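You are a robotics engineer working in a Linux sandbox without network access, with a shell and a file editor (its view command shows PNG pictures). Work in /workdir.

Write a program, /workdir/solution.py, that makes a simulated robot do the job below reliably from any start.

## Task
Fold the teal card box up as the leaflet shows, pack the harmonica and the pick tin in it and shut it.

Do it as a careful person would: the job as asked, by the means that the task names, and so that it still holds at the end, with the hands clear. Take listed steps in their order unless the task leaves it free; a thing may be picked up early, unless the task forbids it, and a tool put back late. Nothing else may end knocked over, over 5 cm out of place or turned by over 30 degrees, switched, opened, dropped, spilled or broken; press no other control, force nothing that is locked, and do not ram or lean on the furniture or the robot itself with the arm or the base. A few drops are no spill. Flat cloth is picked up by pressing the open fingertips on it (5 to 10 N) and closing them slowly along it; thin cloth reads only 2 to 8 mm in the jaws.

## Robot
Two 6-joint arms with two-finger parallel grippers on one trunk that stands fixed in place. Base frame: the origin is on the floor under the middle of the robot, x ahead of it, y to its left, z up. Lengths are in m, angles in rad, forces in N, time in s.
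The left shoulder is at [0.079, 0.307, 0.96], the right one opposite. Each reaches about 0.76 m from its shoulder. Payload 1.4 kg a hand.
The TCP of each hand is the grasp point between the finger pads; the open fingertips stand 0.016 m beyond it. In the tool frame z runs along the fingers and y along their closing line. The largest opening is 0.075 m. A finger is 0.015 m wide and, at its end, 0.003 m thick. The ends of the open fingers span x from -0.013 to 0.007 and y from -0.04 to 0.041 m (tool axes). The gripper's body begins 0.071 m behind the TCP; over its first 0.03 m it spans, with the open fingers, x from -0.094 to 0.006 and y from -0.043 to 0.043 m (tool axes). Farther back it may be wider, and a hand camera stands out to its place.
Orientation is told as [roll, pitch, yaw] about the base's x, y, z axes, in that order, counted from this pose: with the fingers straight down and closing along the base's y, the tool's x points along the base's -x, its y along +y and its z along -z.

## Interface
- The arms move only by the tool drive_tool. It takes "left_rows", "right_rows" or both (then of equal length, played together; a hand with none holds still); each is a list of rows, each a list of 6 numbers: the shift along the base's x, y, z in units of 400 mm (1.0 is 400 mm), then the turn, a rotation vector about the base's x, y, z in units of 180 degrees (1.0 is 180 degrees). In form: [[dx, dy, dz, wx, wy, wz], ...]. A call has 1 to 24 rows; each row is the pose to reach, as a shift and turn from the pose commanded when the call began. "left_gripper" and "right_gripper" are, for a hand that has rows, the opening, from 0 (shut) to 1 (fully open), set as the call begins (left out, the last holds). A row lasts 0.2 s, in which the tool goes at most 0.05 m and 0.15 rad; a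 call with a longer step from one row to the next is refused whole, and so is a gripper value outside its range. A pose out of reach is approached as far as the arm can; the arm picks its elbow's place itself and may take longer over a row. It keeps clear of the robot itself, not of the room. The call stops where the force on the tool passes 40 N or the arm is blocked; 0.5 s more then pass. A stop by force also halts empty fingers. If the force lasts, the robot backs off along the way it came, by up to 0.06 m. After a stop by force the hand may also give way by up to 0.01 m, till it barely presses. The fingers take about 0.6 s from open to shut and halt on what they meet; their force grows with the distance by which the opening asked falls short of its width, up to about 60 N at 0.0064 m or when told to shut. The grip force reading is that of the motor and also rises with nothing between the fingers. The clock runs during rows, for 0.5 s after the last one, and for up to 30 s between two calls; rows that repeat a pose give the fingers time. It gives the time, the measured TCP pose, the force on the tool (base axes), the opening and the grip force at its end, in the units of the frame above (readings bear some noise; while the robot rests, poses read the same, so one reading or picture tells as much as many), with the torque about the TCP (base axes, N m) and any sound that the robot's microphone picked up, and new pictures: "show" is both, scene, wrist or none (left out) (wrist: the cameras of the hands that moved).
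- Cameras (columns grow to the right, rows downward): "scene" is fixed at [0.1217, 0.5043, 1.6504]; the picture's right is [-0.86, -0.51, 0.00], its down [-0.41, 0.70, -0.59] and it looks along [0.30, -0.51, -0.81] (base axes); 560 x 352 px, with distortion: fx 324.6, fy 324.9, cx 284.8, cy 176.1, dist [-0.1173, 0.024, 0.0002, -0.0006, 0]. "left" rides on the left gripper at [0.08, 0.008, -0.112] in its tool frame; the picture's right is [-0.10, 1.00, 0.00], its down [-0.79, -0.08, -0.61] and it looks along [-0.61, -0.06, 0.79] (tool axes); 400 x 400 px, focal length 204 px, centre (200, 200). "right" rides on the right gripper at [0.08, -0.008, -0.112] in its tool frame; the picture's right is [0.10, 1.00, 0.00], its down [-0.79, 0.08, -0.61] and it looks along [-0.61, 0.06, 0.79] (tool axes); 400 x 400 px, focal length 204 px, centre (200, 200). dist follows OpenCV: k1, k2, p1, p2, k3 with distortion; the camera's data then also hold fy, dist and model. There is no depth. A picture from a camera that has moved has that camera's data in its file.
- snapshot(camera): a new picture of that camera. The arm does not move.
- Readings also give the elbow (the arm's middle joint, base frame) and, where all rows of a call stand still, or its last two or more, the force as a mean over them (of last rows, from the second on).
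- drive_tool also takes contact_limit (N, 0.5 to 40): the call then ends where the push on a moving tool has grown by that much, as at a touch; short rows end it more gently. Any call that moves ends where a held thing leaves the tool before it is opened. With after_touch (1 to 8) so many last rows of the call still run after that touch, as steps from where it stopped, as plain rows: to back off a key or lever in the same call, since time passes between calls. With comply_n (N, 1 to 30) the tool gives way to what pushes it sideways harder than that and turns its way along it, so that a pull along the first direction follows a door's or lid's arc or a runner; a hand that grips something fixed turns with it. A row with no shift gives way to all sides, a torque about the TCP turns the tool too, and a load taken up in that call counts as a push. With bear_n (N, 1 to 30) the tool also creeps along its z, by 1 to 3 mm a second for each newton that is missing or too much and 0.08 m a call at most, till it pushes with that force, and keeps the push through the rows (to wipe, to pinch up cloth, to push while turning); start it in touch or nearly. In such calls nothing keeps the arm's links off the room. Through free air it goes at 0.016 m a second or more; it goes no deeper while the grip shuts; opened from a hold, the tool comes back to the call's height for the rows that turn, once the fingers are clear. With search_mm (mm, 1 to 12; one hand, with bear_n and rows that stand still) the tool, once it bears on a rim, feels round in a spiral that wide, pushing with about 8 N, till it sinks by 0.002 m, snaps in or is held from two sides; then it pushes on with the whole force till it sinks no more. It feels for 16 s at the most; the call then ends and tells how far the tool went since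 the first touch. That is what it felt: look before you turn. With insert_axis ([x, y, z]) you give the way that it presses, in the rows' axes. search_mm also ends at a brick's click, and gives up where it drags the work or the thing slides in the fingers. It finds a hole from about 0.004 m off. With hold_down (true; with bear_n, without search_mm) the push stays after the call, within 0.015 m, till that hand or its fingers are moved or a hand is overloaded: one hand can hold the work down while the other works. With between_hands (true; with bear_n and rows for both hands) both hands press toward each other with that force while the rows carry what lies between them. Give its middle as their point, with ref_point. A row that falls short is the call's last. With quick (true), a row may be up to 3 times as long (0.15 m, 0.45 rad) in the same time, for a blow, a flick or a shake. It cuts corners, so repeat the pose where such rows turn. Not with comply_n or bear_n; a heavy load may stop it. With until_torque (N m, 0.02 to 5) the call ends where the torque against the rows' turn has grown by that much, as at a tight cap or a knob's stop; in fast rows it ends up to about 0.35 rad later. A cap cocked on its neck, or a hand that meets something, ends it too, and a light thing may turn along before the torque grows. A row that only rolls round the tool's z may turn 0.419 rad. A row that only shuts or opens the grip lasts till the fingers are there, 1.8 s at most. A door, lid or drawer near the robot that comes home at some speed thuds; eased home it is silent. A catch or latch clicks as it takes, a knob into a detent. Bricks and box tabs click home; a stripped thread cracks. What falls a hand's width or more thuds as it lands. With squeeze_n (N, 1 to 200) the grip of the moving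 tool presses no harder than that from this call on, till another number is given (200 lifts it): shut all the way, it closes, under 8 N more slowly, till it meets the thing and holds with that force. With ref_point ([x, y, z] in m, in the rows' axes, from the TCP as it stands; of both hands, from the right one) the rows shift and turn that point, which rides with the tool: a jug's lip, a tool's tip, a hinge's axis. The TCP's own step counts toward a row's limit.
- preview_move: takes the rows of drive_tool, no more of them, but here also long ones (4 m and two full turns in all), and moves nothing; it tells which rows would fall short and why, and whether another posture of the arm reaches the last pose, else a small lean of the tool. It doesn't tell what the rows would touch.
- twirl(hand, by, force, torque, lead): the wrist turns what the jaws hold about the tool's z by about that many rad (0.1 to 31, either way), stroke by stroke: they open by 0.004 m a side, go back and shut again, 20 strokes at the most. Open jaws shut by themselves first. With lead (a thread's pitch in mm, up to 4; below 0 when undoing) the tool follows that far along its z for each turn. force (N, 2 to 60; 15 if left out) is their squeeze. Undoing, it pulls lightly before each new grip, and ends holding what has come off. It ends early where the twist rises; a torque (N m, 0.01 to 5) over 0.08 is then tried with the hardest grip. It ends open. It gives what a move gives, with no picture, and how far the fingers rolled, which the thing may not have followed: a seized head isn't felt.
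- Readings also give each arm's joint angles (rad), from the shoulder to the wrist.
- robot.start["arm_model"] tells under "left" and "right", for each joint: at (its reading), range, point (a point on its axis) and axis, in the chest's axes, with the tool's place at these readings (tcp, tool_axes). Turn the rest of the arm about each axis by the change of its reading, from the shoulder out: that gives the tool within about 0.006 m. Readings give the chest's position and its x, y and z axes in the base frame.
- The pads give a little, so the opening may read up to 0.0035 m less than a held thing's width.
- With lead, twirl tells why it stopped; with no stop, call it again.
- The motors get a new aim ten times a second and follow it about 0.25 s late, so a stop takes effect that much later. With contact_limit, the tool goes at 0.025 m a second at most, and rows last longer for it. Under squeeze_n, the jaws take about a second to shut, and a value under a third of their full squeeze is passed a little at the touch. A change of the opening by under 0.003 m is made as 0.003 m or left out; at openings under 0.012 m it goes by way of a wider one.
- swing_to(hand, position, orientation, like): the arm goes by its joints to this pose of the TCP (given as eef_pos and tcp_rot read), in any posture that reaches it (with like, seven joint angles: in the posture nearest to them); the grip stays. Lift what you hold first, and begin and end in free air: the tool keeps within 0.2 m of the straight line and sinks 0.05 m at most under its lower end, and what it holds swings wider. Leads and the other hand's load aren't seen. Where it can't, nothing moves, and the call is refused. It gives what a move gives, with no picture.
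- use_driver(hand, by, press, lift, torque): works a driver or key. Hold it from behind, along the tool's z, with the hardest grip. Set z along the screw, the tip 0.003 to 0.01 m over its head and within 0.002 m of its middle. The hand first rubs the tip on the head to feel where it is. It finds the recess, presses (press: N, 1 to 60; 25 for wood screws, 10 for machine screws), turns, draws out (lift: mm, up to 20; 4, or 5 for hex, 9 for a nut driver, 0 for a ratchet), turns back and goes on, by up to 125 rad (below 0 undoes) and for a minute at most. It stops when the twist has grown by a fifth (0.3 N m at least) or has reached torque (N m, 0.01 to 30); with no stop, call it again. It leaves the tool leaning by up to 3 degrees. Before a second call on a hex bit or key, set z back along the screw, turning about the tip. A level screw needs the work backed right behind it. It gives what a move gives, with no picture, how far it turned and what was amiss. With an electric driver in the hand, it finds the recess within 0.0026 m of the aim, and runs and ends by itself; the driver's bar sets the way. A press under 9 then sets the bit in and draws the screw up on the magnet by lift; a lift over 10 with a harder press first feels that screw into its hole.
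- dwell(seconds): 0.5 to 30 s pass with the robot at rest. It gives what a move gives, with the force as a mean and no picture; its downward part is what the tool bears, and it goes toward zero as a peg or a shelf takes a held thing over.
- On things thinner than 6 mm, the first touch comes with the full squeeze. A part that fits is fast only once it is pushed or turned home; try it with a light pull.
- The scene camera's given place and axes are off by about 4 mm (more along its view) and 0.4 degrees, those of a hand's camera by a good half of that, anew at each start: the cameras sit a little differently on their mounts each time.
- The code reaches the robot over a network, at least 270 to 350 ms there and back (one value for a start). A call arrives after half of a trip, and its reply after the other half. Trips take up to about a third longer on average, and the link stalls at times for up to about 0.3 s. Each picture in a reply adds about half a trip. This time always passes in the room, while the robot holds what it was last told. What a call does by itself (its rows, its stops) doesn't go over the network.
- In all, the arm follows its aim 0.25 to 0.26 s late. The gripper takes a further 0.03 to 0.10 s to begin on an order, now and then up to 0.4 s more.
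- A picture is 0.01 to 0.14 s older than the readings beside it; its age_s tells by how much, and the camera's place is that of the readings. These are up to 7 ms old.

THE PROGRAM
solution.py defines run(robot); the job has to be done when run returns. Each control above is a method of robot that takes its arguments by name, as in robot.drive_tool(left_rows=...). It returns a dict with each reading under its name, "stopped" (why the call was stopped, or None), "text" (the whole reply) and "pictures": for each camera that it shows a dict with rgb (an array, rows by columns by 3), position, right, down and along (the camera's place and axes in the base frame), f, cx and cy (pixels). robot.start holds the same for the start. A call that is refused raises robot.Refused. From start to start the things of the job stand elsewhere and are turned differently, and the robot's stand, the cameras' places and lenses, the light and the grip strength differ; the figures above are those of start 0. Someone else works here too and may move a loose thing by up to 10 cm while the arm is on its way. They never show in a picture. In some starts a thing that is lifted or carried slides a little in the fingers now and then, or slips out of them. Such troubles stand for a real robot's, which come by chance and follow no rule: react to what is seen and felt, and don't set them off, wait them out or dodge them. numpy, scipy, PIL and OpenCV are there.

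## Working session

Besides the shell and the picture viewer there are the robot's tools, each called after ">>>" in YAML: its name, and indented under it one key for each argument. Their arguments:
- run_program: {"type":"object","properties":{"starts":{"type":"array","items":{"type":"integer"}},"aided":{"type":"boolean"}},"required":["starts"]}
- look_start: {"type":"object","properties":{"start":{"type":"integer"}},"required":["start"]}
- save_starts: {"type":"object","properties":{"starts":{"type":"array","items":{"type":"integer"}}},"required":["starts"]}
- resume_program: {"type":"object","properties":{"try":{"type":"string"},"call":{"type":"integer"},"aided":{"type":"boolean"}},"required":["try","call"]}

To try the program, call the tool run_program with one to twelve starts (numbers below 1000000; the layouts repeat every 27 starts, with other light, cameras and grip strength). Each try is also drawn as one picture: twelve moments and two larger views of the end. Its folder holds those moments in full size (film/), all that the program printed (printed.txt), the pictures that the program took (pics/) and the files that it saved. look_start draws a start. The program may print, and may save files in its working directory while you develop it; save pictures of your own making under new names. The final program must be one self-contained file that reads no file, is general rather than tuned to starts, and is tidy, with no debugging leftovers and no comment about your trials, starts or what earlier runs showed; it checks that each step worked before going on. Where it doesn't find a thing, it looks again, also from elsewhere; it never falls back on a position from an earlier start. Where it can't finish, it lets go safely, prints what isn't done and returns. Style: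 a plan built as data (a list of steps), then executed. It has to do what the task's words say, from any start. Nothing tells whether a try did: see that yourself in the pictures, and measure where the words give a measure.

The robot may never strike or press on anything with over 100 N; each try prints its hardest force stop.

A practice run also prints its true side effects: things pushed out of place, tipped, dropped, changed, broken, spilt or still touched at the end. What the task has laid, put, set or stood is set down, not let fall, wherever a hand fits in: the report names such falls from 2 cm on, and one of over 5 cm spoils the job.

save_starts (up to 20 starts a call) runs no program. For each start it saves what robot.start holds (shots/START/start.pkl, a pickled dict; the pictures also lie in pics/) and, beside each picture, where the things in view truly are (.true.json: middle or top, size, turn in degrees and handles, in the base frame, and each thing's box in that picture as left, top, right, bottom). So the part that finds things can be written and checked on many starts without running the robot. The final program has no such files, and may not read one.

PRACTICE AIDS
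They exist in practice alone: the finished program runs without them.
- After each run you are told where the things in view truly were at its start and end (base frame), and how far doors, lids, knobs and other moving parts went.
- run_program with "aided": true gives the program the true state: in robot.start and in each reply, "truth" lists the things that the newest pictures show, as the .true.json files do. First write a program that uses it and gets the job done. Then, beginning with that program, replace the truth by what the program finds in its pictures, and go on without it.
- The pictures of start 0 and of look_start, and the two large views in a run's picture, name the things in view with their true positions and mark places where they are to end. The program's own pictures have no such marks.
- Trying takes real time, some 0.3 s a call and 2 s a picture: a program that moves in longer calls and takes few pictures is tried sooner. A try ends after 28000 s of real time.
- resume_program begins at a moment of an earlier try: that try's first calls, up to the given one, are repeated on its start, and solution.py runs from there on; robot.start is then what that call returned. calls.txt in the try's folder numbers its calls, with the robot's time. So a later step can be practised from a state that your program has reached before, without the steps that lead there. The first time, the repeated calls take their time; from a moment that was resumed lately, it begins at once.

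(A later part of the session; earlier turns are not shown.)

```bash
cd /workdir; cat v/h1.py; echo ------; cat v/h2.py; echo -----; cat v/off.py; echo ----; cat v/p6_plan.py
```

```text
exec(open('/workdir/v/off.py').read())
D=[]
for d in sorted(glob.glob('/workdir/runs/*')):
    no=int(os.path.basename(d)[:3])
    if no<78 or not os.path.exists(d+'/rec.pkl'): continue
    log=open(d+'/log.txt').read(); L=re.findall(r'SPOT #(\d+) (harmonica|pick tin)(/edge)? ([\d.]+) at (-?\d+),(-?\d+) (-?\d+)(.*)',log)
    if not L: continue
    V={r['n']:r for r in pickle.load(open(d+'/rec.pkl','rb')) if r['kind']=='view'}; seen=set()
    for n,name,edge,sc,x,y,h,rest in L:
        n=int(n)
        if n in seen or edge: continue
        seen.add(n); r=V[n]; t=r['truth'].get(name); ref=None
        if t and t['tilt']>10: continue
        xy=vec([x,y])/1e3; h=int(h)
        if t: ref=(xy,h) if norm(xy-t['centre'][:2])<.025 and (name[0]=='p' or abs(wrap(h-t['yaw'],180))<10) else (vec(t['centre'][:2]),t['yaw'])
        elif r['truth']: continue
        elif no==102 and d.endswith('116') and n in(262,277): ref=(vec([.366,.024]),115)
        elif float(sc)>.37: ref=(xy,h)
        else: continue
        D.append((f'{no}_{d.split("start")[1]}#{n}',name,r,ref))
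pickle.dump(D,open('/workdir/v/spots.pkl','wb')); print(len(D),sum(x[1][0]=='h' for x in D))
------
exec(open('/workdir/v/off.py').read())
D=pickle.load(open('/workdir/v/spots.pkl','rb')); look=KINDS['harmonica'].looks[0]; grid=.002; span=.12
reach,rim=int(span/grid),int(.065/grid); size=2*reach+1
cells=np.mgrid[-reach-rim:reach+rim+1,-reach-rim:reach+rim+1].transpose(1,2,0); M=[]
for tag,name,r,ref in D:
    if name[0]!='h': continue
    view=mkview(r); pixels=view.project(np.dstack([ref[0]+cells*grid,np.full(cells.shape[:2],TABLE+look.rim)]))
    rgb=np.dstack([view.at(c,pixels) for c in view.rgb.transpose(2,0,1)]).astype('f4')
    M.append((tag,ref,rgb,r['box']))
pickle.dump(M,open('/workdir/v/spotmaps.pkl','wb'))
ims=[label(cv2.resize(np.nan_to_num(cv2.warpAffine(m[2],cv2.getRotationMatrix2D((92,92),-m[1][1]+90,1),(185,185))[72:113,55:130,::-1]).astype('u1'),None,fx=2,fy=2),m[0]) for m in M[::2]][:96]
mont(ims,8); print(len(M))
-----
import pickle,json,glob,sys,time,os
exec(''.join(open(f).read() for f in sorted(glob.glob('/workdir/v/p[1-6]_*.py'))))
np.set_printoptions(precision=3,suppress=True,linewidth=220)
def shot_truth(s):
    T={}
    for f in glob.glob(f'/workdir/shots/{s}/pics/*.true.json'):
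        for t in json.load(open(f))['things']: T[t['name']]=t
    return T
def draw(view,state,cam=None,sc=2):
    cam=cam or view.camera; im=cv2.resize(view.picture['rgb'][...,::-1],None,fx=sc,fy=sc,interpolation=cv2.INTER_CUBIC)
    e=visible_edges(state,view,cam); s,w=match(view,e,3)
    cv2.drawContours(im,[(c*sc).astype(np.int32) for c in cv2.findContours(view.hidden.astype('u1'),cv2.RETR_LIST,cv2.CHAIN_APPROX_SIMPLE)[0]],-1,(255,0,0),1)
    for q,b,g in zip(e.pixels,e.against_card,(w>0)&(abs(s)<1.5)): cv2.circle(im,tuple(int(a) for a in q*sc),1,((255,255,255) if b else (0,255,255)) if g else (0,0,255),-1)
    return im if view.name=='scene' else im[::-1,::-1].copy()
def mont(ims,cols,f='/workdir/v/m.png'):
    H=max(i.shape[0] for i in ims); W=max(i.shape[1] for i in ims)
    ims=[cv2.copyMakeBorder(i,0,H-i.shape[0],0,W-i.shape[1],0) for i in ims]
    while len(ims)%cols: ims.append(ims[0]*0)
    cv2.imwrite(f,np.vstack([np.hstack(ims[i:i+cols]) for i in range(0,len(ims),cols)]))
def label(im,t): cv2.putText(im,str(t),(3,14),0,.5,(0,255,255),1); return im
def load_rec(run):
    d=glob.glob(f'/workdir/runs/{run}*')[0]; R=pickle.load(open(d+'/rec.pkl','rb')); return {r['n']:r for r in R if r['kind']=='view'},[r for r in R if r['kind']=='track']
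def mkview(r):
    V=View(r['name'],r['picture'],r['reading']); V.camera=Camera(*r['camera']); V.truth=r['truth']; V.n=r['n']; return V
def truth_state(s,views):
    T={}; s=s.copy()
    for V in views: T.update(V.truth)
    b=T.get('teal card box') or T.get('teal card box inside')
    if b: s[:2]=(b.get('centre') or b.get('top'))[:2]; s[2]+=np.radians(wrap(b['yaw']-np.degrees(s[2])))
    for n in SLOT:
        if 'teal card box '+n in T: s[SLOT[n]]=np.radians(T['teal card box '+n]['now'])
    return s
def short(n): return ''.join(w[0] for w in n.split())
def show_state(s): return f'({s[0]*1e3:.0f},{s[1]*1e3:.0f},{np.degrees(s[2]):.1f}) '+' '.join(f'{short(n)}={np.degrees(s[SLOT[n]]):.0f}' for n in SLOT if abs(s[SLOT[n]])>.03)
----


# ---------------------------------------------------------------- the plan

# outcomes: the angles that a try may leave, the one intended first; place: where the box has to lie for it
Step = namedtuple('Step', 'name act is_done outcomes place tries', defaults=((), None, 3))


def folded(panels, least, most=180):
    return lambda job: all(least <= job.angle(panel) <= most for panel in panels)


def is_clear(job, name):
    return name in job.things and clearance(job, name, job.things[name]) > 0.015


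def is_creased(job):
    return job.angle('front wall') > 40 and job.angle('wall top') + job.angle('inner wall') > 30


def is_locked(job):
    return is_standing(job.box) and job.clicks > 0


PLAN = [
    Step('find the blank', find_blank, lambda job: job.box is not None, None),
    Step('feel the blank', feel_blank, lambda job: len(job.touches) == len(HANDS)),
    *[Step(f'find the {name}', partial(Job.find, name=name), lambda job, name=name: name in job.things, None)
      for name in KINDS],
    *[Step(f'clear the {name} away', partial(set_aside, name=name), partial(is_clear, name=name)) for name in KINDS],
    Step('lay the blank in place', slide_blank, partial(lies_at, place=WORK_PLACE), tries=12),
    *[Step(f'fold the {hand} side up', partial(fold_side, hand=hand), folded([hand + ' side'], 81),
           either([hand + ' side', *ears_of(hand)], (85, -10, -10), (55, 0, 0)), WORK_PLACE, 5) for hand in HANDS],
    *[Step(f'fold the {hand} ears in', partial(fold_ears, hand=hand), folded(ears_of(hand), SHUT_EAR),
           either(ears_of(hand), (85, 85)), WORK_PLACE) for hand in HANDS],
    Step('start the front wall', start_front_wall, folded(['front wall'], 15), either(FRONT, (24, 1, 1)), WORK_PLACE),
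    Step('fold the wall top over', crease_wall_top, is_creased, CREASED, WORK_PLACE),
    Step('lock the inner wall', lock_front_wall, is_locked,
         [LOCKED, *CREASED, *either(FRONT, (52, 52, 58))], WORK_PLACE, 5),
    Step('fold the back wall up', start_back_wall, folded(['back wall'], 18), either(BACK, (23, 5))),
    *[Step(f'fold the {hand} wing', partial(fold_wing, hand=hand), folded([hand + ' lid wing'], 88),
           either([hand + ' lid wing'], 94, 60), LID_PLACE) for hand in HANDS],
    Step('fold the lid flap', fold_flap, folded(['lid flap'], 45),
         either(BACK + ['lid flap'], (35, 8, 58), (35, 8, 20), (45, 25, 58)), LID_PLACE),
    *[Step(f'pack the {name}', partial(pack, name=name), partial(is_packed, name=name), tries=4) for name in KINDS],
    Step('turn the box', partial(move_box, place=SHUT_PLACE), partial(lies_at, place=SHUT_PLACE)),
    Step('shut the lid', shut_lid, folded(BACK, 82, 100),
         either(BACK + ['lid flap'], (89, 92, 88), (47, 45, 62), (85, 75, 95), (45, 25, 58))),
]


def attempt(job, step, act):
    """Does one thing for a step, lets go if it goes wrong, and looks at what has come of it."""
    outcomes = step.outcomes
    try:
        outcomes = act(job) or outcomes
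    except (Hitch, job.robot.Refused) as trouble:
        print(f'{step.name}: {trouble}')
        job.let_go()
    if outcomes is not None:
        job.look(outcomes)


def carry_out(job, step):
    """Tries a step until its check holds; tells whether it does."""
    for _ in range(step.tries):
        if step.is_done(job):
            return True
        if step.place is not None and not lies_at(job, step.place, 0.025, 10):
            attempt(job, step._replace(outcomes=()), partial(shift_box, place=step.place))
        attempt(job, step, step.act)
    return step.is_done(job)


def run(robot):
    job, left_to_do = Job(robot), list(PLAN)
    try:
        while left_to_do and carry_out(job, left_to_do[0]):
            del left_to_do[0]
    except (Hitch, robot.Refused) as trouble:
        print(f'{left_to_do[0].name}: {trouble}')
    if left_to_do:
        job.let_go()
        print('Not done:', '; '.join(step.name for step in left_to_do))
    else:
        print('The box is folded, packed and shut.')
```

```bash
cd /workdir; cat v/p4_job.py; cat v/dev.py
```

```text
# ---------------------------------------------------------------- what the robot knows

def level_tool(heading):
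    """Fingers straight down, the hand's camera standing out toward a heading."""
    c, s = cos_sin(heading)
    return vec([[c, s, 0], [s, -c, 0], [0, 0, -1]])


def tool(hand, lean=0, to=0, roll=0):
    """A hand's orientation in the box frame.

    Its camera stands toward the bearing `roll` and its wrist leans toward the bearing `to`.
    Bearing 0 is the box's front, and 90 the hand's own side.
    """
    return leaning(rot_z(to * SIDE[hand]) @ [0, -1, 0], lean) @ level_tool(roll * SIDE[hand] - 90)


def on_table(xy, height=0):
    return vec([xy[0], xy[1], TABLE + height])


FACING = rot_z(-90)  # the box frame's axes when the box's front faces the robot
SURVEY = {hand: Pose(on_table((0.41, -0.2 * SIDE[hand]), 0.22), FACING @ tool(hand, 5, 0, 10)) for hand in HANDS}
ASIDE = {hand: Pose(on_table((0.32, -0.34 * SIDE[hand]), 0.18), DOWN) for hand in HANDS}
LOOKOUTS = [(0.41, 0.24, 10), (0.49, 0.22, 0), (0.4, 0.3, 50), (0.36, 0.15, -20), (0.4, 0.06, 0)]  # x, y, roll
# lean, to, roll, and the fingertips' place: ahead of the box, to the hand's side of it, above it
CALIBRATION = [(15, 40, 0, -40, 20, 95), (25, 70, 60, 0, 50, 75), (25, 60, 110, 0, 50, 65),
               (30, 90, 30, -40, 60, 105), (8, 40, 60, -40, 70, 65), (20, 20, -50, -50, 10, 75)]
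PRESSED = TABLE - 0.001  # the height of TIP when the shut fingers press on the flat blank
# seen: the camera's pose that fits the view, if the blank lies as in the state
Sighting = namedtuple('Sighting', 'view state seen weight')


class Job(Hands):
    """The hands, together with what the cameras have shown of the box and the things."""

    def __init__(self, robot):
        super().__init__(robot)
        self.box = None
        self.things = {}
        self.handled = set()  # things that may have rolled over in slipping
        self.bends = {}  # how far each side was last bent over
        self.scene_change = np.zeros(6)
        self.sightings = []
        self.touches = {}  # for each hand, a reading at which it pressed on the flat blank

    def angle(self, panel):
        return np.degrees(self.box[SLOT[panel]])

    def axes(self):
        return turn([0, 0, self.box[2]])

    def at(self, x, y, z, rot, force=NO_FORCE, spot=TIP):
        """The pose that is given in the box frame."""
        axes = self.axes()
        return Pose(on_table(self.box) + axes @ [x, y, z] / 1000, axes @ rot, axes @ force, spot)

    def in_box(self, point):
        return (point - on_table(self.box)) @ self.axes() * 1000

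    def tip(self, hand, spot=TIP):
        return self.in_box(self.true_pose(hand, spot).point)

    def go(self, hand, *way, grip=None, **options):
        self.move({hand: way}, None if grip is None else {hand: grip}, **options)

    def corrected(self, view, offset, mount):
        """A hand camera's true pose, by its arm's joint offsets and its place on the mount."""
        change, shift = self.arm[view.name].correction(read_joints(view.reading, view.name), offset)
        place = view.given.place + read_pose(view.reading, view.name).rot @ mount
        return Camera(change @ place + shift, change @ view.given.axes)

    def correct(self, view):
        if view.name == 'scene':
            shift, change = self.scene_change[:3], turn(self.scene_change[3:])
            view.camera = Camera(view.given.place + shift, change @ view.given.axes)
        else:
            view.camera = self.corrected(view, self.arm[view.name].offset, self.arm[view.name].mount)
        return view

    def view(self, camera):
        return self.correct(View(camera, self.call('snapshot', camera=camera)['pictures'][camera], self.reading))

    def survey(self):
        """Pictures of the whole table, from both hands and from the fixed camera."""
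        for hand in HANDS:
            self.swing(hand, SURVEY[hand])
        self.grip(dict.fromkeys(HANDS, 0), hold=1)
        return [self.view(camera) for camera in (*HANDS, 'scene')]

    def near_blank(self, hand, ahead, aside, above):
        """A point near the middle of the blank as it was found, but within easy reach of both hands."""
        centre = np.clip(self.box[:2], (0.41, -0.05), (0.45, 0.05))
        return on_table(centre + vec([ahead, -aside * SIDE[hand]]) / 1000, above / 1000)

    def calibration_views(self):
        views = []
        for hand in HANDS:
            self.swing(OTHER[hand], ASIDE[OTHER[hand]])
            for lean, to, roll, *place in CALIBRATION:
                if self.swing(hand, Pose(self.near_blank(hand, *place), FACING @ tool(hand, lean, to, roll))):
                    views.append(self.view(hand))
        self.swing('right', ASIDE['right'])
        return views + [self.view('scene')]

    def calibrate(self, views):
        """Calibrates the arms by views of the flat blank; tells the cameras of those that fit."""
        for rough in (True, False):
            self.sightings = []
            for view in map(self.correct, views):
                result = fit_camera(view, self.box, rough)
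                if result.share > 0.7:
                    slack = np.repeat((1e-4, 1e-4) if view.name == 'scene' else (0.0016, 0.005), 3)
                    covariance = np.linalg.inv(result.information[-6:, -6:] * 4) + np.diag(slack ** 2)
                    weight = np.linalg.cholesky(np.linalg.inv(covariance)).T
                    self.sightings.append(Sighting(view, result.state, result.cameras[0], weight))
            self.adjust()
        return [sighting.view.name for sighting in self.sightings if norm(self.sighting_error(sighting)) < 8]

    def sighting_error(self, sighting):
        view, state, seen, weight = sighting
        change, camera = turn([0, 0, self.box[2] - state[2]]), self.correct(view).camera
        place, axes = change @ (seen.place - on_table(state)) + on_table(self.box), change @ seen.axes
        shift = camera.place - place + (camera.axes[:, 2] - axes[:, 2]) * view.lever()
        return weight @ np.r_[shift, turn_of(camera.axes @ axes.T)]

    def adjust(self):
        """Finds the arms' joint offsets and the flat blank's place that fit all sightings and touches."""
        start = self.box[:3].copy()
        spread = np.r_[0.05, 0.05, 0.1, ([0.025] * 6 + [0.0025] * 3) * 2, [0.003] * 3, [0.005] * 3]

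        def adopt(unknowns):
            self.box[:3] = start + unknowns[:3]
            for hand, part in zip(HANDS, unknowns[3:21].reshape(2, 9)):
                self.arm[hand].offset, self.arm[hand].mount = part[:6], part[6:]
            self.scene_change = unknowns[21:]

        def misfit(unknowns):
            adopt(unknowns)
            heights = vec([self.true_pose(hand, reading=reading).point[2] for hand, reading in self.touches.items()])
            return np.concatenate([unknowns / spread, (heights - PRESSED) / 0.0005,
                                   *map(self.sighting_error, self.sightings)])

        adopt(least_squares(misfit, np.zeros(len(spread)), x_scale=0.01, loss='soft_l1', f_scale=2).x)
        self.aim = {hand: self.true_pose(hand) for hand in HANDS}

    def step_aside(self, hand):
        self.go(hand, self.risen(hand, 0.13)[1], ASIDE[hand], step=0.045)

    def stand_back(self, ahead):
        """Takes both hands to where their cameras see the box from either side."""
        centre = np.clip(self.box[:2], (0.36, -0.1), (0.45, 0.1))
        poses = {hand: Pose(on_table(centre + (ahead, 0) - SIDE[hand] * vec([0.03, 0.09]), 0.18),
                            FACING @ tool(hand, 25, 80, 70)) for hand in HANDS}
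        with suppress(Hitch):
            self.move({hand: [self.risen(hand, 0.11)[1], poses[hand]] for hand in HANDS}, dict.fromkeys(HANDS, 0),
                      step=0.045, hold=1)
        for hand in sorted(self.adrift):
            self.swing(hand, poses[hand])

    def look(self, outcomes=()):
        """Finds the box again and sees which of some outcomes, each a set of angles, has come about."""
        for ahead, span, turns in ((0.03, 0.05, range(-12, 13, 3)), (0.0, 0.2, range(-60, 61, 4)),
                                   (0.06, 0.25, range(-180, 180, 4))):
            self.stand_back(ahead)
            views = [self.view(camera) for camera in HANDS]
            if self.track(views, outcomes, span, turns) > 0.75:
                return
        raise Hitch('the box cannot be made out')

    def track(self, views, outcomes, span, turns):
        result = recognise(views, self.box, outcomes, span, turns)
        if result.share > 0.75:
            self.box = result.state
        return result.share

    def sight_error(self, hand):
        """By how much a hand, as its camera sees the box from there, is off its reckoned place by the box."""
        view, tip = self.view(hand), self.true_pose(hand).point
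        result = fit_camera(view, self.box, True)
        seen = result.cameras[0].place + result.cameras[0].axes @ view.camera.axes.T @ (tip - view.camera.place)
        error = (seen - on_table(result.state)) @ turn([0, 0, result.state[2]]) * 1000 - self.in_box(tip)
        return error * (result.share > 0.7 and norm(error) < 15)

    def spot(self, name, hand, centre, span):
        view, looks = self.view(hand), KINDS[name].looks
        for look in looks if name in self.handled else looks[:1]:
            score, thing = spot_thing(view, look, centre, span)
            if score > look.least_score:
                self.things[name] = thing
                return True
        return False

    def find(self, name, near=None):
        """Looks for a thing: from where its hand is, if it should lie near, and then from elsewhere."""
        own = KINDS[name].hand
        if near is not None and self.spot(name, own, near.xy, 0.12):
            return
        for hand in (own, OTHER[own]):
            self.step_aside(OTHER[hand])
            self.go(hand, self.risen(hand, 0.18)[1], grip=0)
            for x, y, roll in LOOKOUTS:
                point = on_table((x, -y * SIDE[hand]), 0.2)
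                if (self.swing(hand, Pose(point, FACING @ tool(hand, 10, 20, roll)))
                        and self.spot(name, hand, vec([0.45, -0.2 * SIDE[hand]]), 0.28)):
                    return
        self.things.pop(name, None)
        raise Hitch(f'the {name} is not to be seen')

    def whereabouts(self, name):
        if name not in self.things:
            self.find(name)
        return self.things[name]

    def let_go(self):
        """Eases off, opens the fingers and takes both hands up."""
        for attempt in (partial(self.move, {hand: self.risen(hand)[:1] for hand in HANDS}),
                        partial(self.grip, {hand: min(1, self.width(hand) / MAX_OPENING + 0.35) for hand in HANDS}),
                        partial(self.move, {hand: self.risen(hand, 0.13) for hand in HANDS})):
            try:
                attempt()
            except (Hitch, self.robot.Refused):
                self.adrift.update(HANDS)


# ================================================================ development only
import pickle, time, os, traceback
from scipy.spatial import ConvexHull
np.set_printoptions(precision=3,suppress=True,linewidth=200)
CFG=dict(resume=None,stop=None,use_truth=False,item_truth=False,check=True,only=None,spy=False)
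_log=open('log.txt','w'); REC=[]; N=[0]; STEP=['']
import builtins
def say(*a): builtins.print(*a,file=_log,flush=True)
def short(n): return ''.join(w[0] for w in n.split())
def fmt(v): return ','.join(f'{a:.0f}' for a in v)
_call=Hands.call
def call(self,control,**k):
    try: o=_call(self,control,**k)
    except self.robot.Refused as e: say('  REFUSED',control,str(e)[:300]); raise
    N[0]+=1
    if control=='snapshot': return o
    extra=[l for l in o['text'].split('\n') if not l.startswith(('left','right','chest','time:','stops so far')) or 'out of reach' in l]
    m=f"#{N[0]} {o['time']:.0f}s "
    for h in HANDS:
        if h+'_rows' in k or k.get('hand')==h:
            if self.box is None or control!='drive_tool': m+=f"{control[:5]} {h[0]} {fmt(self.true_pose(h).point*1e3)} "
            else: a=self.aim[h]; m+=f"{h[0]} {fmt(self.tip(h,a.spot))} aim {fmt(self.in_box(a.point))} f {fmt(a.force@self.axes())} w{o[h+'_width']*1e3:.1f} | "
    say(m,*extra); return o
Hands.call=call
_view=Job.view
def view(self,c):
    V=_view(self,c); V.truth={t['name']:t for t in self.reading.get('truth',[])}; V.n=N[0]
    REC.append(dict(kind='view',n=N[0],step=STEP[0],name=c,picture=V.picture,reading={k:v for k,v in V.reading.items() if k not in('pictures','truth','text','arm_model')},camera=tuple(V.camera),truth=V.truth,box=None if self.box is None else self.box.copy()))
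    return V
Job.view=view
def true_state(self,views):
    T={}; s=self.box.copy()
    for V in views: T.update(V.truth)
    b=T.get('teal card box')
    if b: s[:2]=b['centre'][:2]; s[2]+=np.radians(wrap(b['yaw']-np.degrees(s[2])))
    known=[]
    for n in SLOT:
        if 'teal card box '+n in T: s[SLOT[n]]=np.radians(T['teal card box '+n]['now']); known.append(n)
    return s,known,b
def show_state(s,known=SLOT): return f'({s[0]*1e3:.0f},{s[1]*1e3:.0f},{np.degrees(s[2]):.1f}) '+' '.join(f'{short(n)}={np.degrees(s[SLOT[n]]):.0f}' for n in known if abs(s[SLOT[n]])>.03)
_track=Job.track
def track(self,views,loose,*a,**k):
    prior=self.box.copy(); t=time.time(); r=_track(self,views,loose,*a,**k); t=time.time()-t
    REC.append(dict(kind='track',ns=[V.n for V in views],prior=prior,loose=list(loose),step=STEP[0],args=(a,k),result=self.box.copy()))
    if any(V.truth for V in views):
        s,known,b=true_state(self,views); d=self.box-s
        say('   TRUE',show_state(s,known),'' if b is None else f"tilt {b['tilt']}" if b['tilt'] else '','' if b else 'NOBOX')
        say(f'   err ({d[0]*1e3:.1f},{d[1]*1e3:.1f},{np.degrees(d[2]):.1f})',*[f'{short(n)}{np.degrees(d[SLOT[n]]):+.0f}' for n in known if abs(d[SLOT[n]])>.05],f'[{t:.1f}s]',f'share {r:.2f}')
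        if CFG['use_truth']: self.box=s
    else: say('   SEEN',show_state(self.box),f'[{t:.1f}s]',f'share {r:.2f}')
    return r
Job.track=track
_se=Job.sight_error
def sight_errors(self,a):
    r=_se(self,a); say('   SIGHT',fmt(r)); return r
Job.sight_error=sight_errors
_cal=Job.calibrate
def calibrate(self,views):
    t=time.time(); r=_cal(self,views); say('calibrated',len(r),'of',len(views),show_state(self.box),f'[{time.time()-t:.1f}s]')
    for h in HANDS: say('  ',h,np.round(np.degrees(self.arm[h].offset),1),np.round(self.arm[h].mount*1e3,1))
    if views[0].truth: s=true_state(self,views[-4:])[0]; say('   err',np.round((self.box-s)[:3]*[1e3,1e3,57.3],1))
    return r
Job.calibrate=calibrate
_adj=Job.adjust
def adjust(self):
    b=self.box.copy(); t=time.time(); _adj(self)
    if self.touches:
        say('adjusted',show_state(self.box),'touch z',[round((self.true_pose(h,reading=r).point[2]-TABLE)*1e3,1) for h,r in self.touches.items()],'errs',np.round([norm(self.sighting_error(s)) for s in self.sightings],1),f'[{time.time()-t:.1f}s]')
        for h in HANDS: say('  ',h,np.round(np.degrees(self.arm[h].offset),1),np.round(self.arm[h].mount*1e3,1))
        REC.append(dict(kind='touch',touches={h:{k:v for k,v in r.items() if k not in('pictures','truth','text','arm_model')} for h,r in self.touches.items()}))
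Job.adjust=adjust
def find_truth(self,name,near=None):
    for c in (KINDS[name].hand,'scene',OTHER[KINDS[name].hand]):
        t=self.view(c).truth.get(name)
        if t: self.things[name]=Thing(vec(t['centre'][:2]),t['yaw']); say('   ITEM',name,t['centre'],t['yaw'],t['tilt'],'in box',fmt(self.in_box(vec(t['centre'])))); return
    say('   ITEM unseen',name)
    if near is None: raise Hitch('unseen')
_spot=spot_thing
def spot_thing(view,kind,centre,span):
    sc,th=_spot(view,kind,centre,span); name=[n for n in KINDS if kind in KINDS[n].looks][0]; t=view.truth.get(name)
    say(f'   SPOT #{view.n} {name}{"/edge"*(kind.rim>.02)} {sc:.2f} at {fmt(th.xy*1e3)} {th.heading}',f"true {fmt(vec(t['centre'])*1e3)} {t['yaw']} tilt {t['tilt']}" if t else ''); return sc,th
_HC={}
def hand_geo(w):
    k=round(w*1e3)
    if k not in _HC:
        P=[]; E=[]
        for h in hand_hulls(k*1e-3)+CAMERA_HULLS:
            c=ConvexHull(h); E.append(c.equations)
            for tri in c.simplices:
                for a,b in ((0,1),(1,2),(0,2)): P.append(np.linspace(h[tri[a]],h[tri[b]],5))
        _HC[k]=(np.unique(np.round(np.concatenate(P),4),axis=0),E)
    return _HC[k]
def hull_dist(P,pose,w):
    L=(P-pose.point)@pose.rot; return min((L@e[:,:3].T+e[:,3]).max(1).min() for e in hand_geo(w)[1])
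_drive=Hands.drive
def drive(self,rows,grips):
    if CFG['check'] and self.box is not None:
        W={h:grips[h+'_gripper']*.075 if h+'_gripper' in grips else self.width(h) for h in HANDS}; n=len(next(iter(rows.values()))); idx=sorted(set(list(range(0,n,3))+[n-1])); worst=(1,0); msg={}
        C={h:self.arm[h].commands([rows[h][i] for i in idx],read_joints(self.reading,h)) if h in rows else [self.command[h]]*len(idx) for h in HANDS}
        for j,i in enumerate(idx):
            a,b=C['left'][j],C['right'][j]
            if norm(a.point-b.point)<.25: worst=min(worst,(min(hull_dist(hand_geo(W['left'])[0]@a.rot.T+a.point,b,W['right']),hull_dist(hand_geo(W['right'])[0]@b.rot.T+b.point,a,W['left'])),i))
            for h in rows:
                p=about(rows[h][i],np.zeros(3)); G=hand_geo(W[h])[0]; low=(G[G[:,2]<0]@p.rot.T+p.point)[:,2].min()-TABLE
                if low<.002: msg[h+' table']=f'{low*1e3:.0f}@{i}'
                c,wr=p.point+p.rot@[.08,0,-.112],p.point+p.rot@[-.044,0,-.24]
                if c[0]<.19 or wr[0]<.19: msg[h+' body']=f'{c[0]:.2f},{wr[0]:.2f}@{i}'
                q,e=self.arm[h].solve(rows[h][i],np.clip(read_joints(self.reading,h),self.arm[h].low,self.arm[h].high))
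                if e>.002: msg[h+' reach']=f'{e*1e3:.0f}@{i}/{n} {np.round(q,2)}'
        if worst[0]<.022: msg['hands']=f'{worst[0]*1e3:.0f}@{worst[1]}/{n}'
        if msg: say('  !!',msg)
    r=_drive(self,rows,grips)
    if CFG['spy'] and any(k in STEP[0] for k in CFG['spy']):
        V=[self.view(h) for h in rows]; s,known,b=true_state(self,V); say('      spy',show_state(s,[n for n in known if abs(s[SLOT[n]]-self.box[SLOT[n]])>.04]),b and b['tilt'] or '')
    return r
Hands.drive=drive
def dump(job,index):
    d={k:v for k,v in job.__dict__.items() if k not in('robot','reading','arm','aim','command','things','sightings')}
    d['arm']={h:a.__dict__ for h,a in job.arm.items()}
    for k in('aim','command','things'): d[k]={h:tuple(p) for h,p in getattr(job,k).items()}
    pickle.dump((index,N[0],d),open(f'state_{N[0]}.pkl','wb'))
def load(robot,f):
    index,N[0],d=pickle.load(open(f,'rb')); job=Job.__new__(Job); job.__dict__.update(d); job.robot=robot; job.reading=robot.start; job.__dict__.setdefault('handled',set(KINDS))
    job.arm={h:Arm.__new__(Arm) for h in HANDS}
    for h in HANDS: job.arm[h].__dict__.update(d['arm'][h])
    for k,c in(('aim',Pose),('command',Pose),('things',Thing)): setattr(job,k,{h:c(*p) for h,p in d[k].items()})
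    return index,job
def find_state(robot):
    import glob
    if robot.start['time']==0: return None
    out=[]
    for f in glob.glob('/workdir/runs/*/calls.txt'):
        d=os.path.dirname(f)
        if int(os.path.basename(d)[:3])<68: continue
        for l in open(f):
            w=l.split()
            if len(w)>1 and w[0].isdigit() and abs(float(w[1])-robot.start['time'])<.26 and os.path.exists(f'{d}/state_{w[0]}.pkl'):
                c=pickle.load(open(f'{d}/state_{w[0]}.pkl','rb'))[2]['command']
                out.append((abs(float(w[1])-robot.start['time'])+5*sum(norm(c[h][0]-vec(robot.start[h+'_eef_pos'])) for h in HANDS),f'{d}/state_{w[0]}.pkl'))
    return min(out)[1]
def run(robot):
    if CFG['item_truth']: Job.find=find_truth
    t0=time.time()
    if CFG['resume']=='auto': CFG['resume']=find_state(robot); say('resume',CFG['resume'])
    first,job=load(robot,CFG['resume']) if CFG['resume'] else (0,Job(robot))
    try:
        if CFG['only']: return CFG['only'](job)
        if CFG.get('first'): first=[CFG['first'] in p.name for p in PLAN].index(True)
        for index,step in list(enumerate(PLAN))[first:]:
            if CFG['stop'] and CFG['stop'] in step.name: break
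            STEP[0]=step.name; act=step.act
            def act(job,act=act): dump(job,index); say(f'== [{N[0]}] {step.name} (real {time.time()-t0:.0f}s)'); return act(job)
            if not carry_out(job,step._replace(act=act,tries=min(step.tries,CFG.get('tries',99)) if step.tries<9 else step.tries)): say('FAILED',step.name); print('FAILED',step.name); job.let_go(); break
        else: say('ALL DONE'); print('ALL DONE')
        dump(job,index)
    except Exception as e: say(traceback.format_exc()[-900:]); builtins.print("CRASH",repr(e))
    finally: pickle.dump(REC,open('rec.pkl','wb')); say(f'real {time.time()-t0:.0f}s')
import builtins
def print(*a): say('PRINT',*a); builtins.print(*a)
```

```bash
cd /workdir; sed -n 1,310p v/p5_steps.py
```

```text
# ---------------------------------------------------------------- laying the blank in place

WORK_PLACE = vec([0.412, 0, -np.pi / 2])  # while the walls are folded
LID_PLACE = vec([0.365, 0, -np.pi / 2])  # while the lid's edges are folded and the box is packed
SHUT_PLACE = vec([0.385, -0.02, 0])  # while the lid is shut
PRESS_SPOTS = [vec([side * x, y, 0]) / 1000 for side in (-1, 1)
               for x, y in ((111, -82), (110, 80), (99, 164), (55, -135), (45, 226))]


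def find_blank(job):
    views = job.survey()
    guesses = [search(views, flat_blank(0.45, 0, 0), 0.25, range(yaw, yaw + 60, 4)) for yaw in range(0, 360, 60)]
    job.box = max(guesses, key=lambda guess: sum(fit_camera(view, guess, True).merit for view in views))
    names = job.calibrate(views + job.calibration_views())
    if min(map(names.count, HANDS)) < 4:
        job.box = None


def feel_blank(job):
    """Presses on the flat blank, since pictures alone tell the fingertips' height only roughly."""
    def at(hand, height, force=0):
        return Pose(job.near_blank(hand, 0, 55, height), FACING @ tool(hand, 18, 90), vec([0, 0, -force]))

    job.move({hand: [at(hand, 90), at(hand, 25)] for hand in HANDS}, dict.fromkeys(HANDS, 0), step=0.045)
    job.move({hand: [at(hand, 0), at(hand, 0, 12)] for hand in HANDS}, step=0.012, hold=2)
    job.touches = {hand: job.reading for hand in HANDS if abs(job.true_pose(hand).point[2] - PRESSED) < 0.016}
    job.move({hand: job.risen(hand) for hand in HANDS})
    job.adjust()


def on_blank(place, point):
    return on_table(place) + turn([0, 0, place[2]]) @ point


def next_place(place, share=1):
    """Where one stroke, or a share of it, takes the blank on its way to the work place."""
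    middle = on_blank(place, BLANK_MIDDLE)
    middle = middle + (on_blank(WORK_PLACE, BLANK_MIDDLE) - middle) * share
    yaw = place[2] + np.clip(wrap(WORK_PLACE[2] - place[2], 2 * np.pi), -0.75, 0.75) * share
    return np.r_[(middle - turn([0, 0, yaw]) @ BLANK_MIDDLE)[:2], yaw]


def to_shoulder(hand, point):
    return vec([0.06, -0.3 * SIDE[hand]]) - point[:2]


def heading_of(direction):
    return np.degrees(np.arctan2(direction[1], direction[0]))


def reaching(hand, point, force=NO_FORCE):
    """A fingertip pose that comes easily to an arm."""
    toward = to_shoulder(hand, point)
    lean = np.interp(norm(toward), (0.35, 0.58), (15, 33))
    return Pose(point, leaning(toward, lean) @ level_tool(heading_of(toward)), force)


def plan_stroke(place):
    """The two fingertips' tracks for the longest stroke that both arms can make."""
    for share in (1.2, 1, 0.8, 0.6, 0.4, 0.25):
        places = [next_place(place, share * k / 4) for k in range(5)]
        tracks = [vec([on_blank(p, spot) for p in places]) for spot in PRESS_SPOTS]
        usable = {hand: [track for track in tracks if track[:, 0].min() > 0.305 and norm(track[-1] - track[0]) < 0.15
                         and max(norm(to_shoulder(hand, point)) for point in track) < 0.575] for hand in HANDS}
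        pairs = [(left, right) for left in usable['left'] for right in usable['right']
                 if (left - right)[:, 1].min() > 0.11 and norm(left - right).min() > 0.17]
        if pairs:
            return dict(zip(HANDS, max(pairs, key=lambda pair: (pair[0] - pair[1])[:, 1].min())))
    raise Hitch('the blank is out of reach')


def slide_blank(job):
    """Slides the blank toward the work place under two fingertips pressed on its small panels."""
    tracks, press = plan_stroke(job.box[:3]), vec([0, 0, -5])
    for hand, track in tracks.items():
        tracks[hand] = track - unit(track[1] - track[0]) * min(0.008, 0.1 * norm(track[-1] - track[0]))
    job.move({hand: [reaching(hand, track[0] + [0, 0, z]) for z in (0.06, 0.01)] for hand, track in tracks.items()},
             dict.fromkeys(HANDS, 0), step=0.045)
    job.move({hand: [reaching(hand, track[0], press)] for hand, track in tracks.items()}, step=0.007)
    job.move({hand: [reaching(hand, b, press + 2.5 * unit(b - a)) for a, b in zip(track, track[1:])]
              for hand, track in tracks.items()}, step=0.015)
    job.settle(*HANDS)
    before, after = vec([tracks[hand][0] for hand in HANDS]), vec([job.aim[hand].point for hand in HANDS])
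    job.move({hand: job.risen(hand, 0.05) for hand in HANDS})
    change = 0.8 * wrap(heading_of(after[0] - after[1]) - heading_of(before[0] - before[1]))
    centre = before.mean(0) + 0.8 * (after - before).mean(0) + rot_z(change) @ (on_table(job.box) - before.mean(0))
    job.box[:3] = centre[0], centre[1], job.box[2] + np.radians(change)


def lies_at(job, place, shift=0.014, degrees=5):
    return norm(job.box[:2] - place[:2]) < shift and abs(wrap(np.degrees(job.box[2] - place[2]))) < degrees


# ---------------------------------------------------------------- the walls

SHUT_EAR = 74


def pressing(job, x, y, force, rot):
    """The way down onto the flat card, to hold it there."""
    return [job.at(x, y, z, rot) for z in (75, 14, 0)] + [job.at(x, y, 0, rot, (0, 0, -force))]


def shift_box(job, place):
    """Slides the open box back to a place under two fingertips pressed on its base."""
    def ways():
        return {hand: pressing(job, SIDE[hand] * 54, 0, 5, tool(hand, 20, 90)) for hand in HANDS}

    job.move(ways(), dict.fromkeys(HANDS, 0))
    start = job.box[:3].copy()
    change = np.r_[place[:2] - start[:2], wrap(place[2] - start[2], 2 * np.pi)]
    for share in (0.5, 1.05):
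        job.box[:3] = start + change * share
        job.move({hand: way[-1:] for hand, way in ways().items()}, step=0.015)
    job.settle(*HANDS)
    job.move({hand: job.risen(hand) for hand in HANDS})


def either(panels, *angles):
    return [dict(zip(panels, np.atleast_1d(option))) for option in angles]


def fold_side(job, hand):
    """Pries a side's edge off the table, gets under it and folds it well over, as card springs back."""
    side, other, panel = SIDE[hand], OTHER[hand], hand + ' side'
    finger, start = fingertip(-side * 0.5), job.angle(hand + ' side')

    def at(x, z, lean, outward=0, upward=0):
        return job.at(side * x, 0, z, tool(hand, lean, 90), (side * outward, 0, upward), finger)

    def arc(angle, radius, lean, along=0, inward=0):
        c, s = cos_sin(angle)
        return at(86.5 + radius * c, radius * s, lean, -inward * c - along * s, along * c - inward * s)

    job.move({other: pressing(job, -side * 20, 0, 17, tool(other, 25, 80)), hand: [at(150, 70, 12), at(148, 25, 12)]},
             {other: 0, hand: 0.5})
    if start < 9:
        job.go(hand, at(147, 8, 8), at(146, 0, 8), at(146, 0, 8, 0, -7), step=0.02)
        held_at = job.true_pose(other).point
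        job.go(hand, at(132, 0, 8, -13, -7), step=0.012)
        job.go(hand, arc(5, 45, 8, 3, 13), arc(15, 45, 8, 4.5, 13), arc(28, 45, 8, 5.5, 13), step=0.025)
        for lift in (7, 8.5, 10):
            if job.tip(hand, finger)[2] < 22:
                job.go(hand, arc(28, 45, 8, lift, 13))
        job.box[:2] += (job.true_pose(other).point - held_at)[:2]  # the prying has slid the blank a little
        job.go(hand, arc(25, 47, 8), at(150, 30, 15))
    job.go(hand, at(149, 10, 25), at(148, 0, 25), at(146, 0, 25, 0, -3), at(130, 0, 25, -4, -2), step=0.015)
    job.go(hand, arc(15, 44, 25, 2.5, 4), arc(30, 44, 35, 2.5, 2), arc(50, 43, 40, 2.5), step=0.02)
    end = job.bends[panel] = min(168, job.bends[panel] + (87 - start) / 0.7) if start > 74 else 160
    job.go(hand, *[arc(angle, radius, 40, 2.5)
                   for angle, radius in ((70, 41), (90, 39), (110, 38), (130, 38), (end, 38))])
    job.steer({hand: unit(job.aim[hand].force)})
    job.grip({hand: 0.5}, hold=8)
    job.go(hand, arc(125, 40, 40), arc(95, 40, 40), arc(70, 43, 40), at(130, 45, 35), at(135, 85, 25))
    job.go(other, *job.risen(other))


def fold_ear(job, hand, ear):
    """Takes an ear between the fingers and swings it well past square."""
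    side, end = SIDE[hand], -1 if 'front' in ear else 1
    hinge, start = 86.5 + 22 / np.tan(np.radians(job.angle(hand + ' side'))), job.angle(ear)

    def at(angle, z=22, hand_angle=None):
        c, s = cos_sin(angle)
        hand_angle = angle if hand_angle is None else hand_angle
        lean = np.interp(hand_angle, (20, 60), (0, 20)) if end < 0 else np.interp(hand_angle, (100, 150), (24, 0))
        rot = rot_z(side * end * hand_angle) @ rot_x(end * lean) @ tool(hand, roll=90 - 90 * end)
        return job.at(side * (hinge - 36 * s), end * (53.3 + 36 * c), z, rot)

    first = max(start, 22) if end < 0 else start
    job.go(hand, at(start, 80, first), at(start, 22, first), grip=0.6)
    job.go(hand, at(first), grip=0.07, hold=2)
    job.go(hand, *[at(angle) for angle in np.linspace(first, 150, 7)[1:]])
    job.grip({hand: 0}, hold=10)
    job.go(hand, *[at(angle) for angle in np.linspace(150, 92, 4)[1:]], grip=0.15)
    job.go(hand, at(92, 80), grip=0.4)


def ears_of(hand):
    return hand + ' front ear', hand + ' back ear'


def fold_ears(job, hand):
    other, ears = OTHER[hand], [ear for ear in ears_of(hand) if job.angle(ear) < SHUT_EAR]
    job.go(other, *pressing(job, SIDE[other] * 50, 0, 14, tool(other, 18, 90)), grip=0)
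    for ear in ears:
        fold_ear(job, hand, ear)
    job.go(other, *job.risen(other))


def tilt_box(job, wall, grasp, angles, slide, place):
    """Holds the box by both sides and tilts it over a wall, so that the table folds that wall up."""
    y, depth, lean = grasp

    def on_side(hand, radius):
        angle = job.angle(hand + ' side')
        c, s = cos_sin(angle)
        rot = rot_y(SIDE[hand] * (90 - angle)) @ rot_x(lean) @ tool(hand)
        return job.at(SIDE[hand] * (86.5 + radius * c), y, radius * s, rot)

    job.move({hand: [on_side(hand, 90), on_side(hand, depth)] for hand in HANDS}, dict.fromkeys(HANDS, 0.4))
    job.grip(dict.fromkeys(HANDS, 0), hold=4)
    held, axes = dict(job.aim), job.axes()
    crease = on_blank(job.box, vec([*PANELS[wall].crease, 0]) / 1000)

    def tilted(hand, angle):
        change = turn(axes[:, 0] * np.radians(angle) * -PANELS[wall].axis[0])
        shift = axes @ [0, -slide * min(1, 1.5 * angle / angles[-1]), 5] / 1000
        return Pose(crease + shift + change @ (held[hand].point - crease), change @ held[hand].rot)

    job.move({hand: [tilted(hand, angle) for angle in angles] for hand in HANDS}, hold=8, carrying=True)
    back = {hand: [tilted(hand, angle) for angle in angles[-3:0:-1]] for hand in HANDS}
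    job.box = refolded(np.r_[place, job.box[3:]], {hand + ' side': 89 for hand in HANDS})
    job.move({hand: back[hand] + [on_side(hand, depth + 4), on_side(hand, depth)] for hand in HANDS}, carrying=True)
    job.grip(dict.fromkeys(HANDS, 0.4))
    job.move({hand: [on_side(hand, 90)] for hand in HANDS})


def start_front_wall(job):
    tilt_box(job, 'front wall', (-8, 14, -8), (5, 15, 25, 35, 45, 52), 0, WORK_PLACE)


FRONT = ['front wall', 'wall top', 'inner wall']
ROLL_X, ROLL_OPENING = 21, 0.72
CREASED = either(FRONT, (52, 42, 8), (52, 38, 28), (45, 5, 5))
LEVEL = (90, 75, 15)  # the angles at which the inner wall lies level over the ears


def on_inner_wall(job, angles, force=0, gap=0, opening=ROLL_OPENING):
    """The right hand with one finger on the inner wall's outer face, the other out in front."""
    slopes = np.cumsum(angles)
    y, z = vec(cos_sin(slopes)) @ [47.3, 6.7, 36]
    inward = vec(cos_sin(slopes[-1])[::-1])
    tilt, lean = np.interp(slopes[-1], (150, 185), (24, 0)), np.interp(slopes[-1], (150, 200), (30, 24))
    return job.at(ROLL_X, *[-56.5 - y, z] - (1 + gap) * inward, rot_x(tilt) @ tool('right', lean, 90, 90),
                  (0, *force * inward), fingertip(-opening))


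def push_inner_wall(job):
    """Holds the base, raises the front wall and pushes the inner wall over until it is about level."""
    rot, angles = tool('right', 42, 88, 90), vec([job.angle(panel) for panel in FRONT])

    def arc(angle, radius, force=0, spot=TIP):
        c, s = cos_sin(angle)
        return job.at(ROLL_X, -56.5 - radius * c, radius * s, rot, (0, force * s, force * c), spot)

    job.move({'left': pressing(job, -32, 20, 18, tool('left', 24, 100, 58)),
              'right': [job.at(90, -150, 115, rot), job.at(ROLL_X, -168, 95, rot)]}, dict.fromkeys(HANDS, 0))
    if sum(angles) < 60:
        job.go('right', job.at(ROLL_X, -166, 16, rot), arc(14, 98, 2), arc(30, 92, 3), arc(50, 88, 2), arc(70, 88, 1),
               arc(80, 90, 1), step=0.025)
        job.go('right', arc(78, 90, spot=fingertip(-ROLL_OPENING)), grip=ROLL_OPENING)
        angles = vec([72, 5, 5])
    upright = [90, *angles[1:]]
    job.go('right', on_inner_wall(job, angles, gap=5), grip=ROLL_OPENING)
    job.go('right', *[on_inner_wall(job, way, 1) for way in np.linspace(angles, upright, 3)],
           *[on_inner_wall(job, way, 3.5) for way in np.linspace(upright, LEVEL, 6)[1:]], step=0.01, hold=1)


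def crease_and_leave(job):
    """Presses the wall top's crease in and lets the wall spring back; tells how it may then stand."""
    job.go('right', on_inner_wall(job, LEVEL, 13), step=0.01, hold=4)
    job.go('right', on_inner_wall(job, LEVEL), on_inner_wall(job, (90, 50, 5)), on_inner_wall(job, (65, 45, 5), gap=8))
    job.go('right', *job.risen('right', 0.12))
    job.go('left', *job.risen('left'))
    return CREASED


def crease_wall_top(job):
    push_inner_wall(job)
    return crease_and_leave(job)


def press_tabs_home(job):
    """The right hand's pinch holds the tabs over their slots, and eases while the left presses on the wall top."""
    rot, clicks = tool('left', 35, 90), job.clicks
    for shift in (4, 11, -3):
        job.grip({'right': 0})
        y = job.tip('right')[1] + shift
        job.go('left', *[job.at(x, y, z, rot) for x, z in ((-76, 72), (-62, 56), (-62, 49))], step=0.02)
        for force in (10, 22):
            if job.tip('left')[2] > 41:
                job.go('left', job.at(-62, y, 48, rot, (0, 0, -force)), step=0.015, hold=2)
        job.grip({'right': 0.165})
        job.go('left', job.at(-62, y, 48, rot), job.at(-76, y, 72, rot))
        if job.clicks > clicks:
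            break


def lock_front_wall(job):
    """Rolls the inner wall down over the ears, pinches it to the front wall and presses its tabs home."""
    beside = job.at(-130, -30, 110, tool('left', 35, 90))
    if is_standing(job.box):
        job.go('left', beside, grip=0)
        take_front_wall(job, 'right', ROLL_X, 24)
    else:
        push_inner_wall(job)
        if job.tip('right', fingertip(-ROLL_OPENING))[2] > 55:
            return crease_and_leave(job)
        holding = tool('left', 24, 100, 58)
        job.go('left', job.at(-32, 20, 0, holding), job.at(-42, 22, 14, holding), job.at(-72, 22, 58, holding), beside)
        for fold, force, opening in ((10, 7, 0.68), (25, 7, 0.6), (42, 6, 0.5), (55, 5, 0.4), (70, 4, 0.28)):
            pose = on_inner_wall(job, (90, 92, fold), opening=opening)
            job.go('right', pose._replace(force=vec([0, 0, -force])), grip=opening, hold=2)
        pose = on_inner_wall(job, (90, 92, 85), opening=0.14)
        job.go('right', pose._replace(force=vec([0, 0, -3])), grip=0, hold=4)
    if job.width('right') > 0.005:
        press_tabs_home(job)
```

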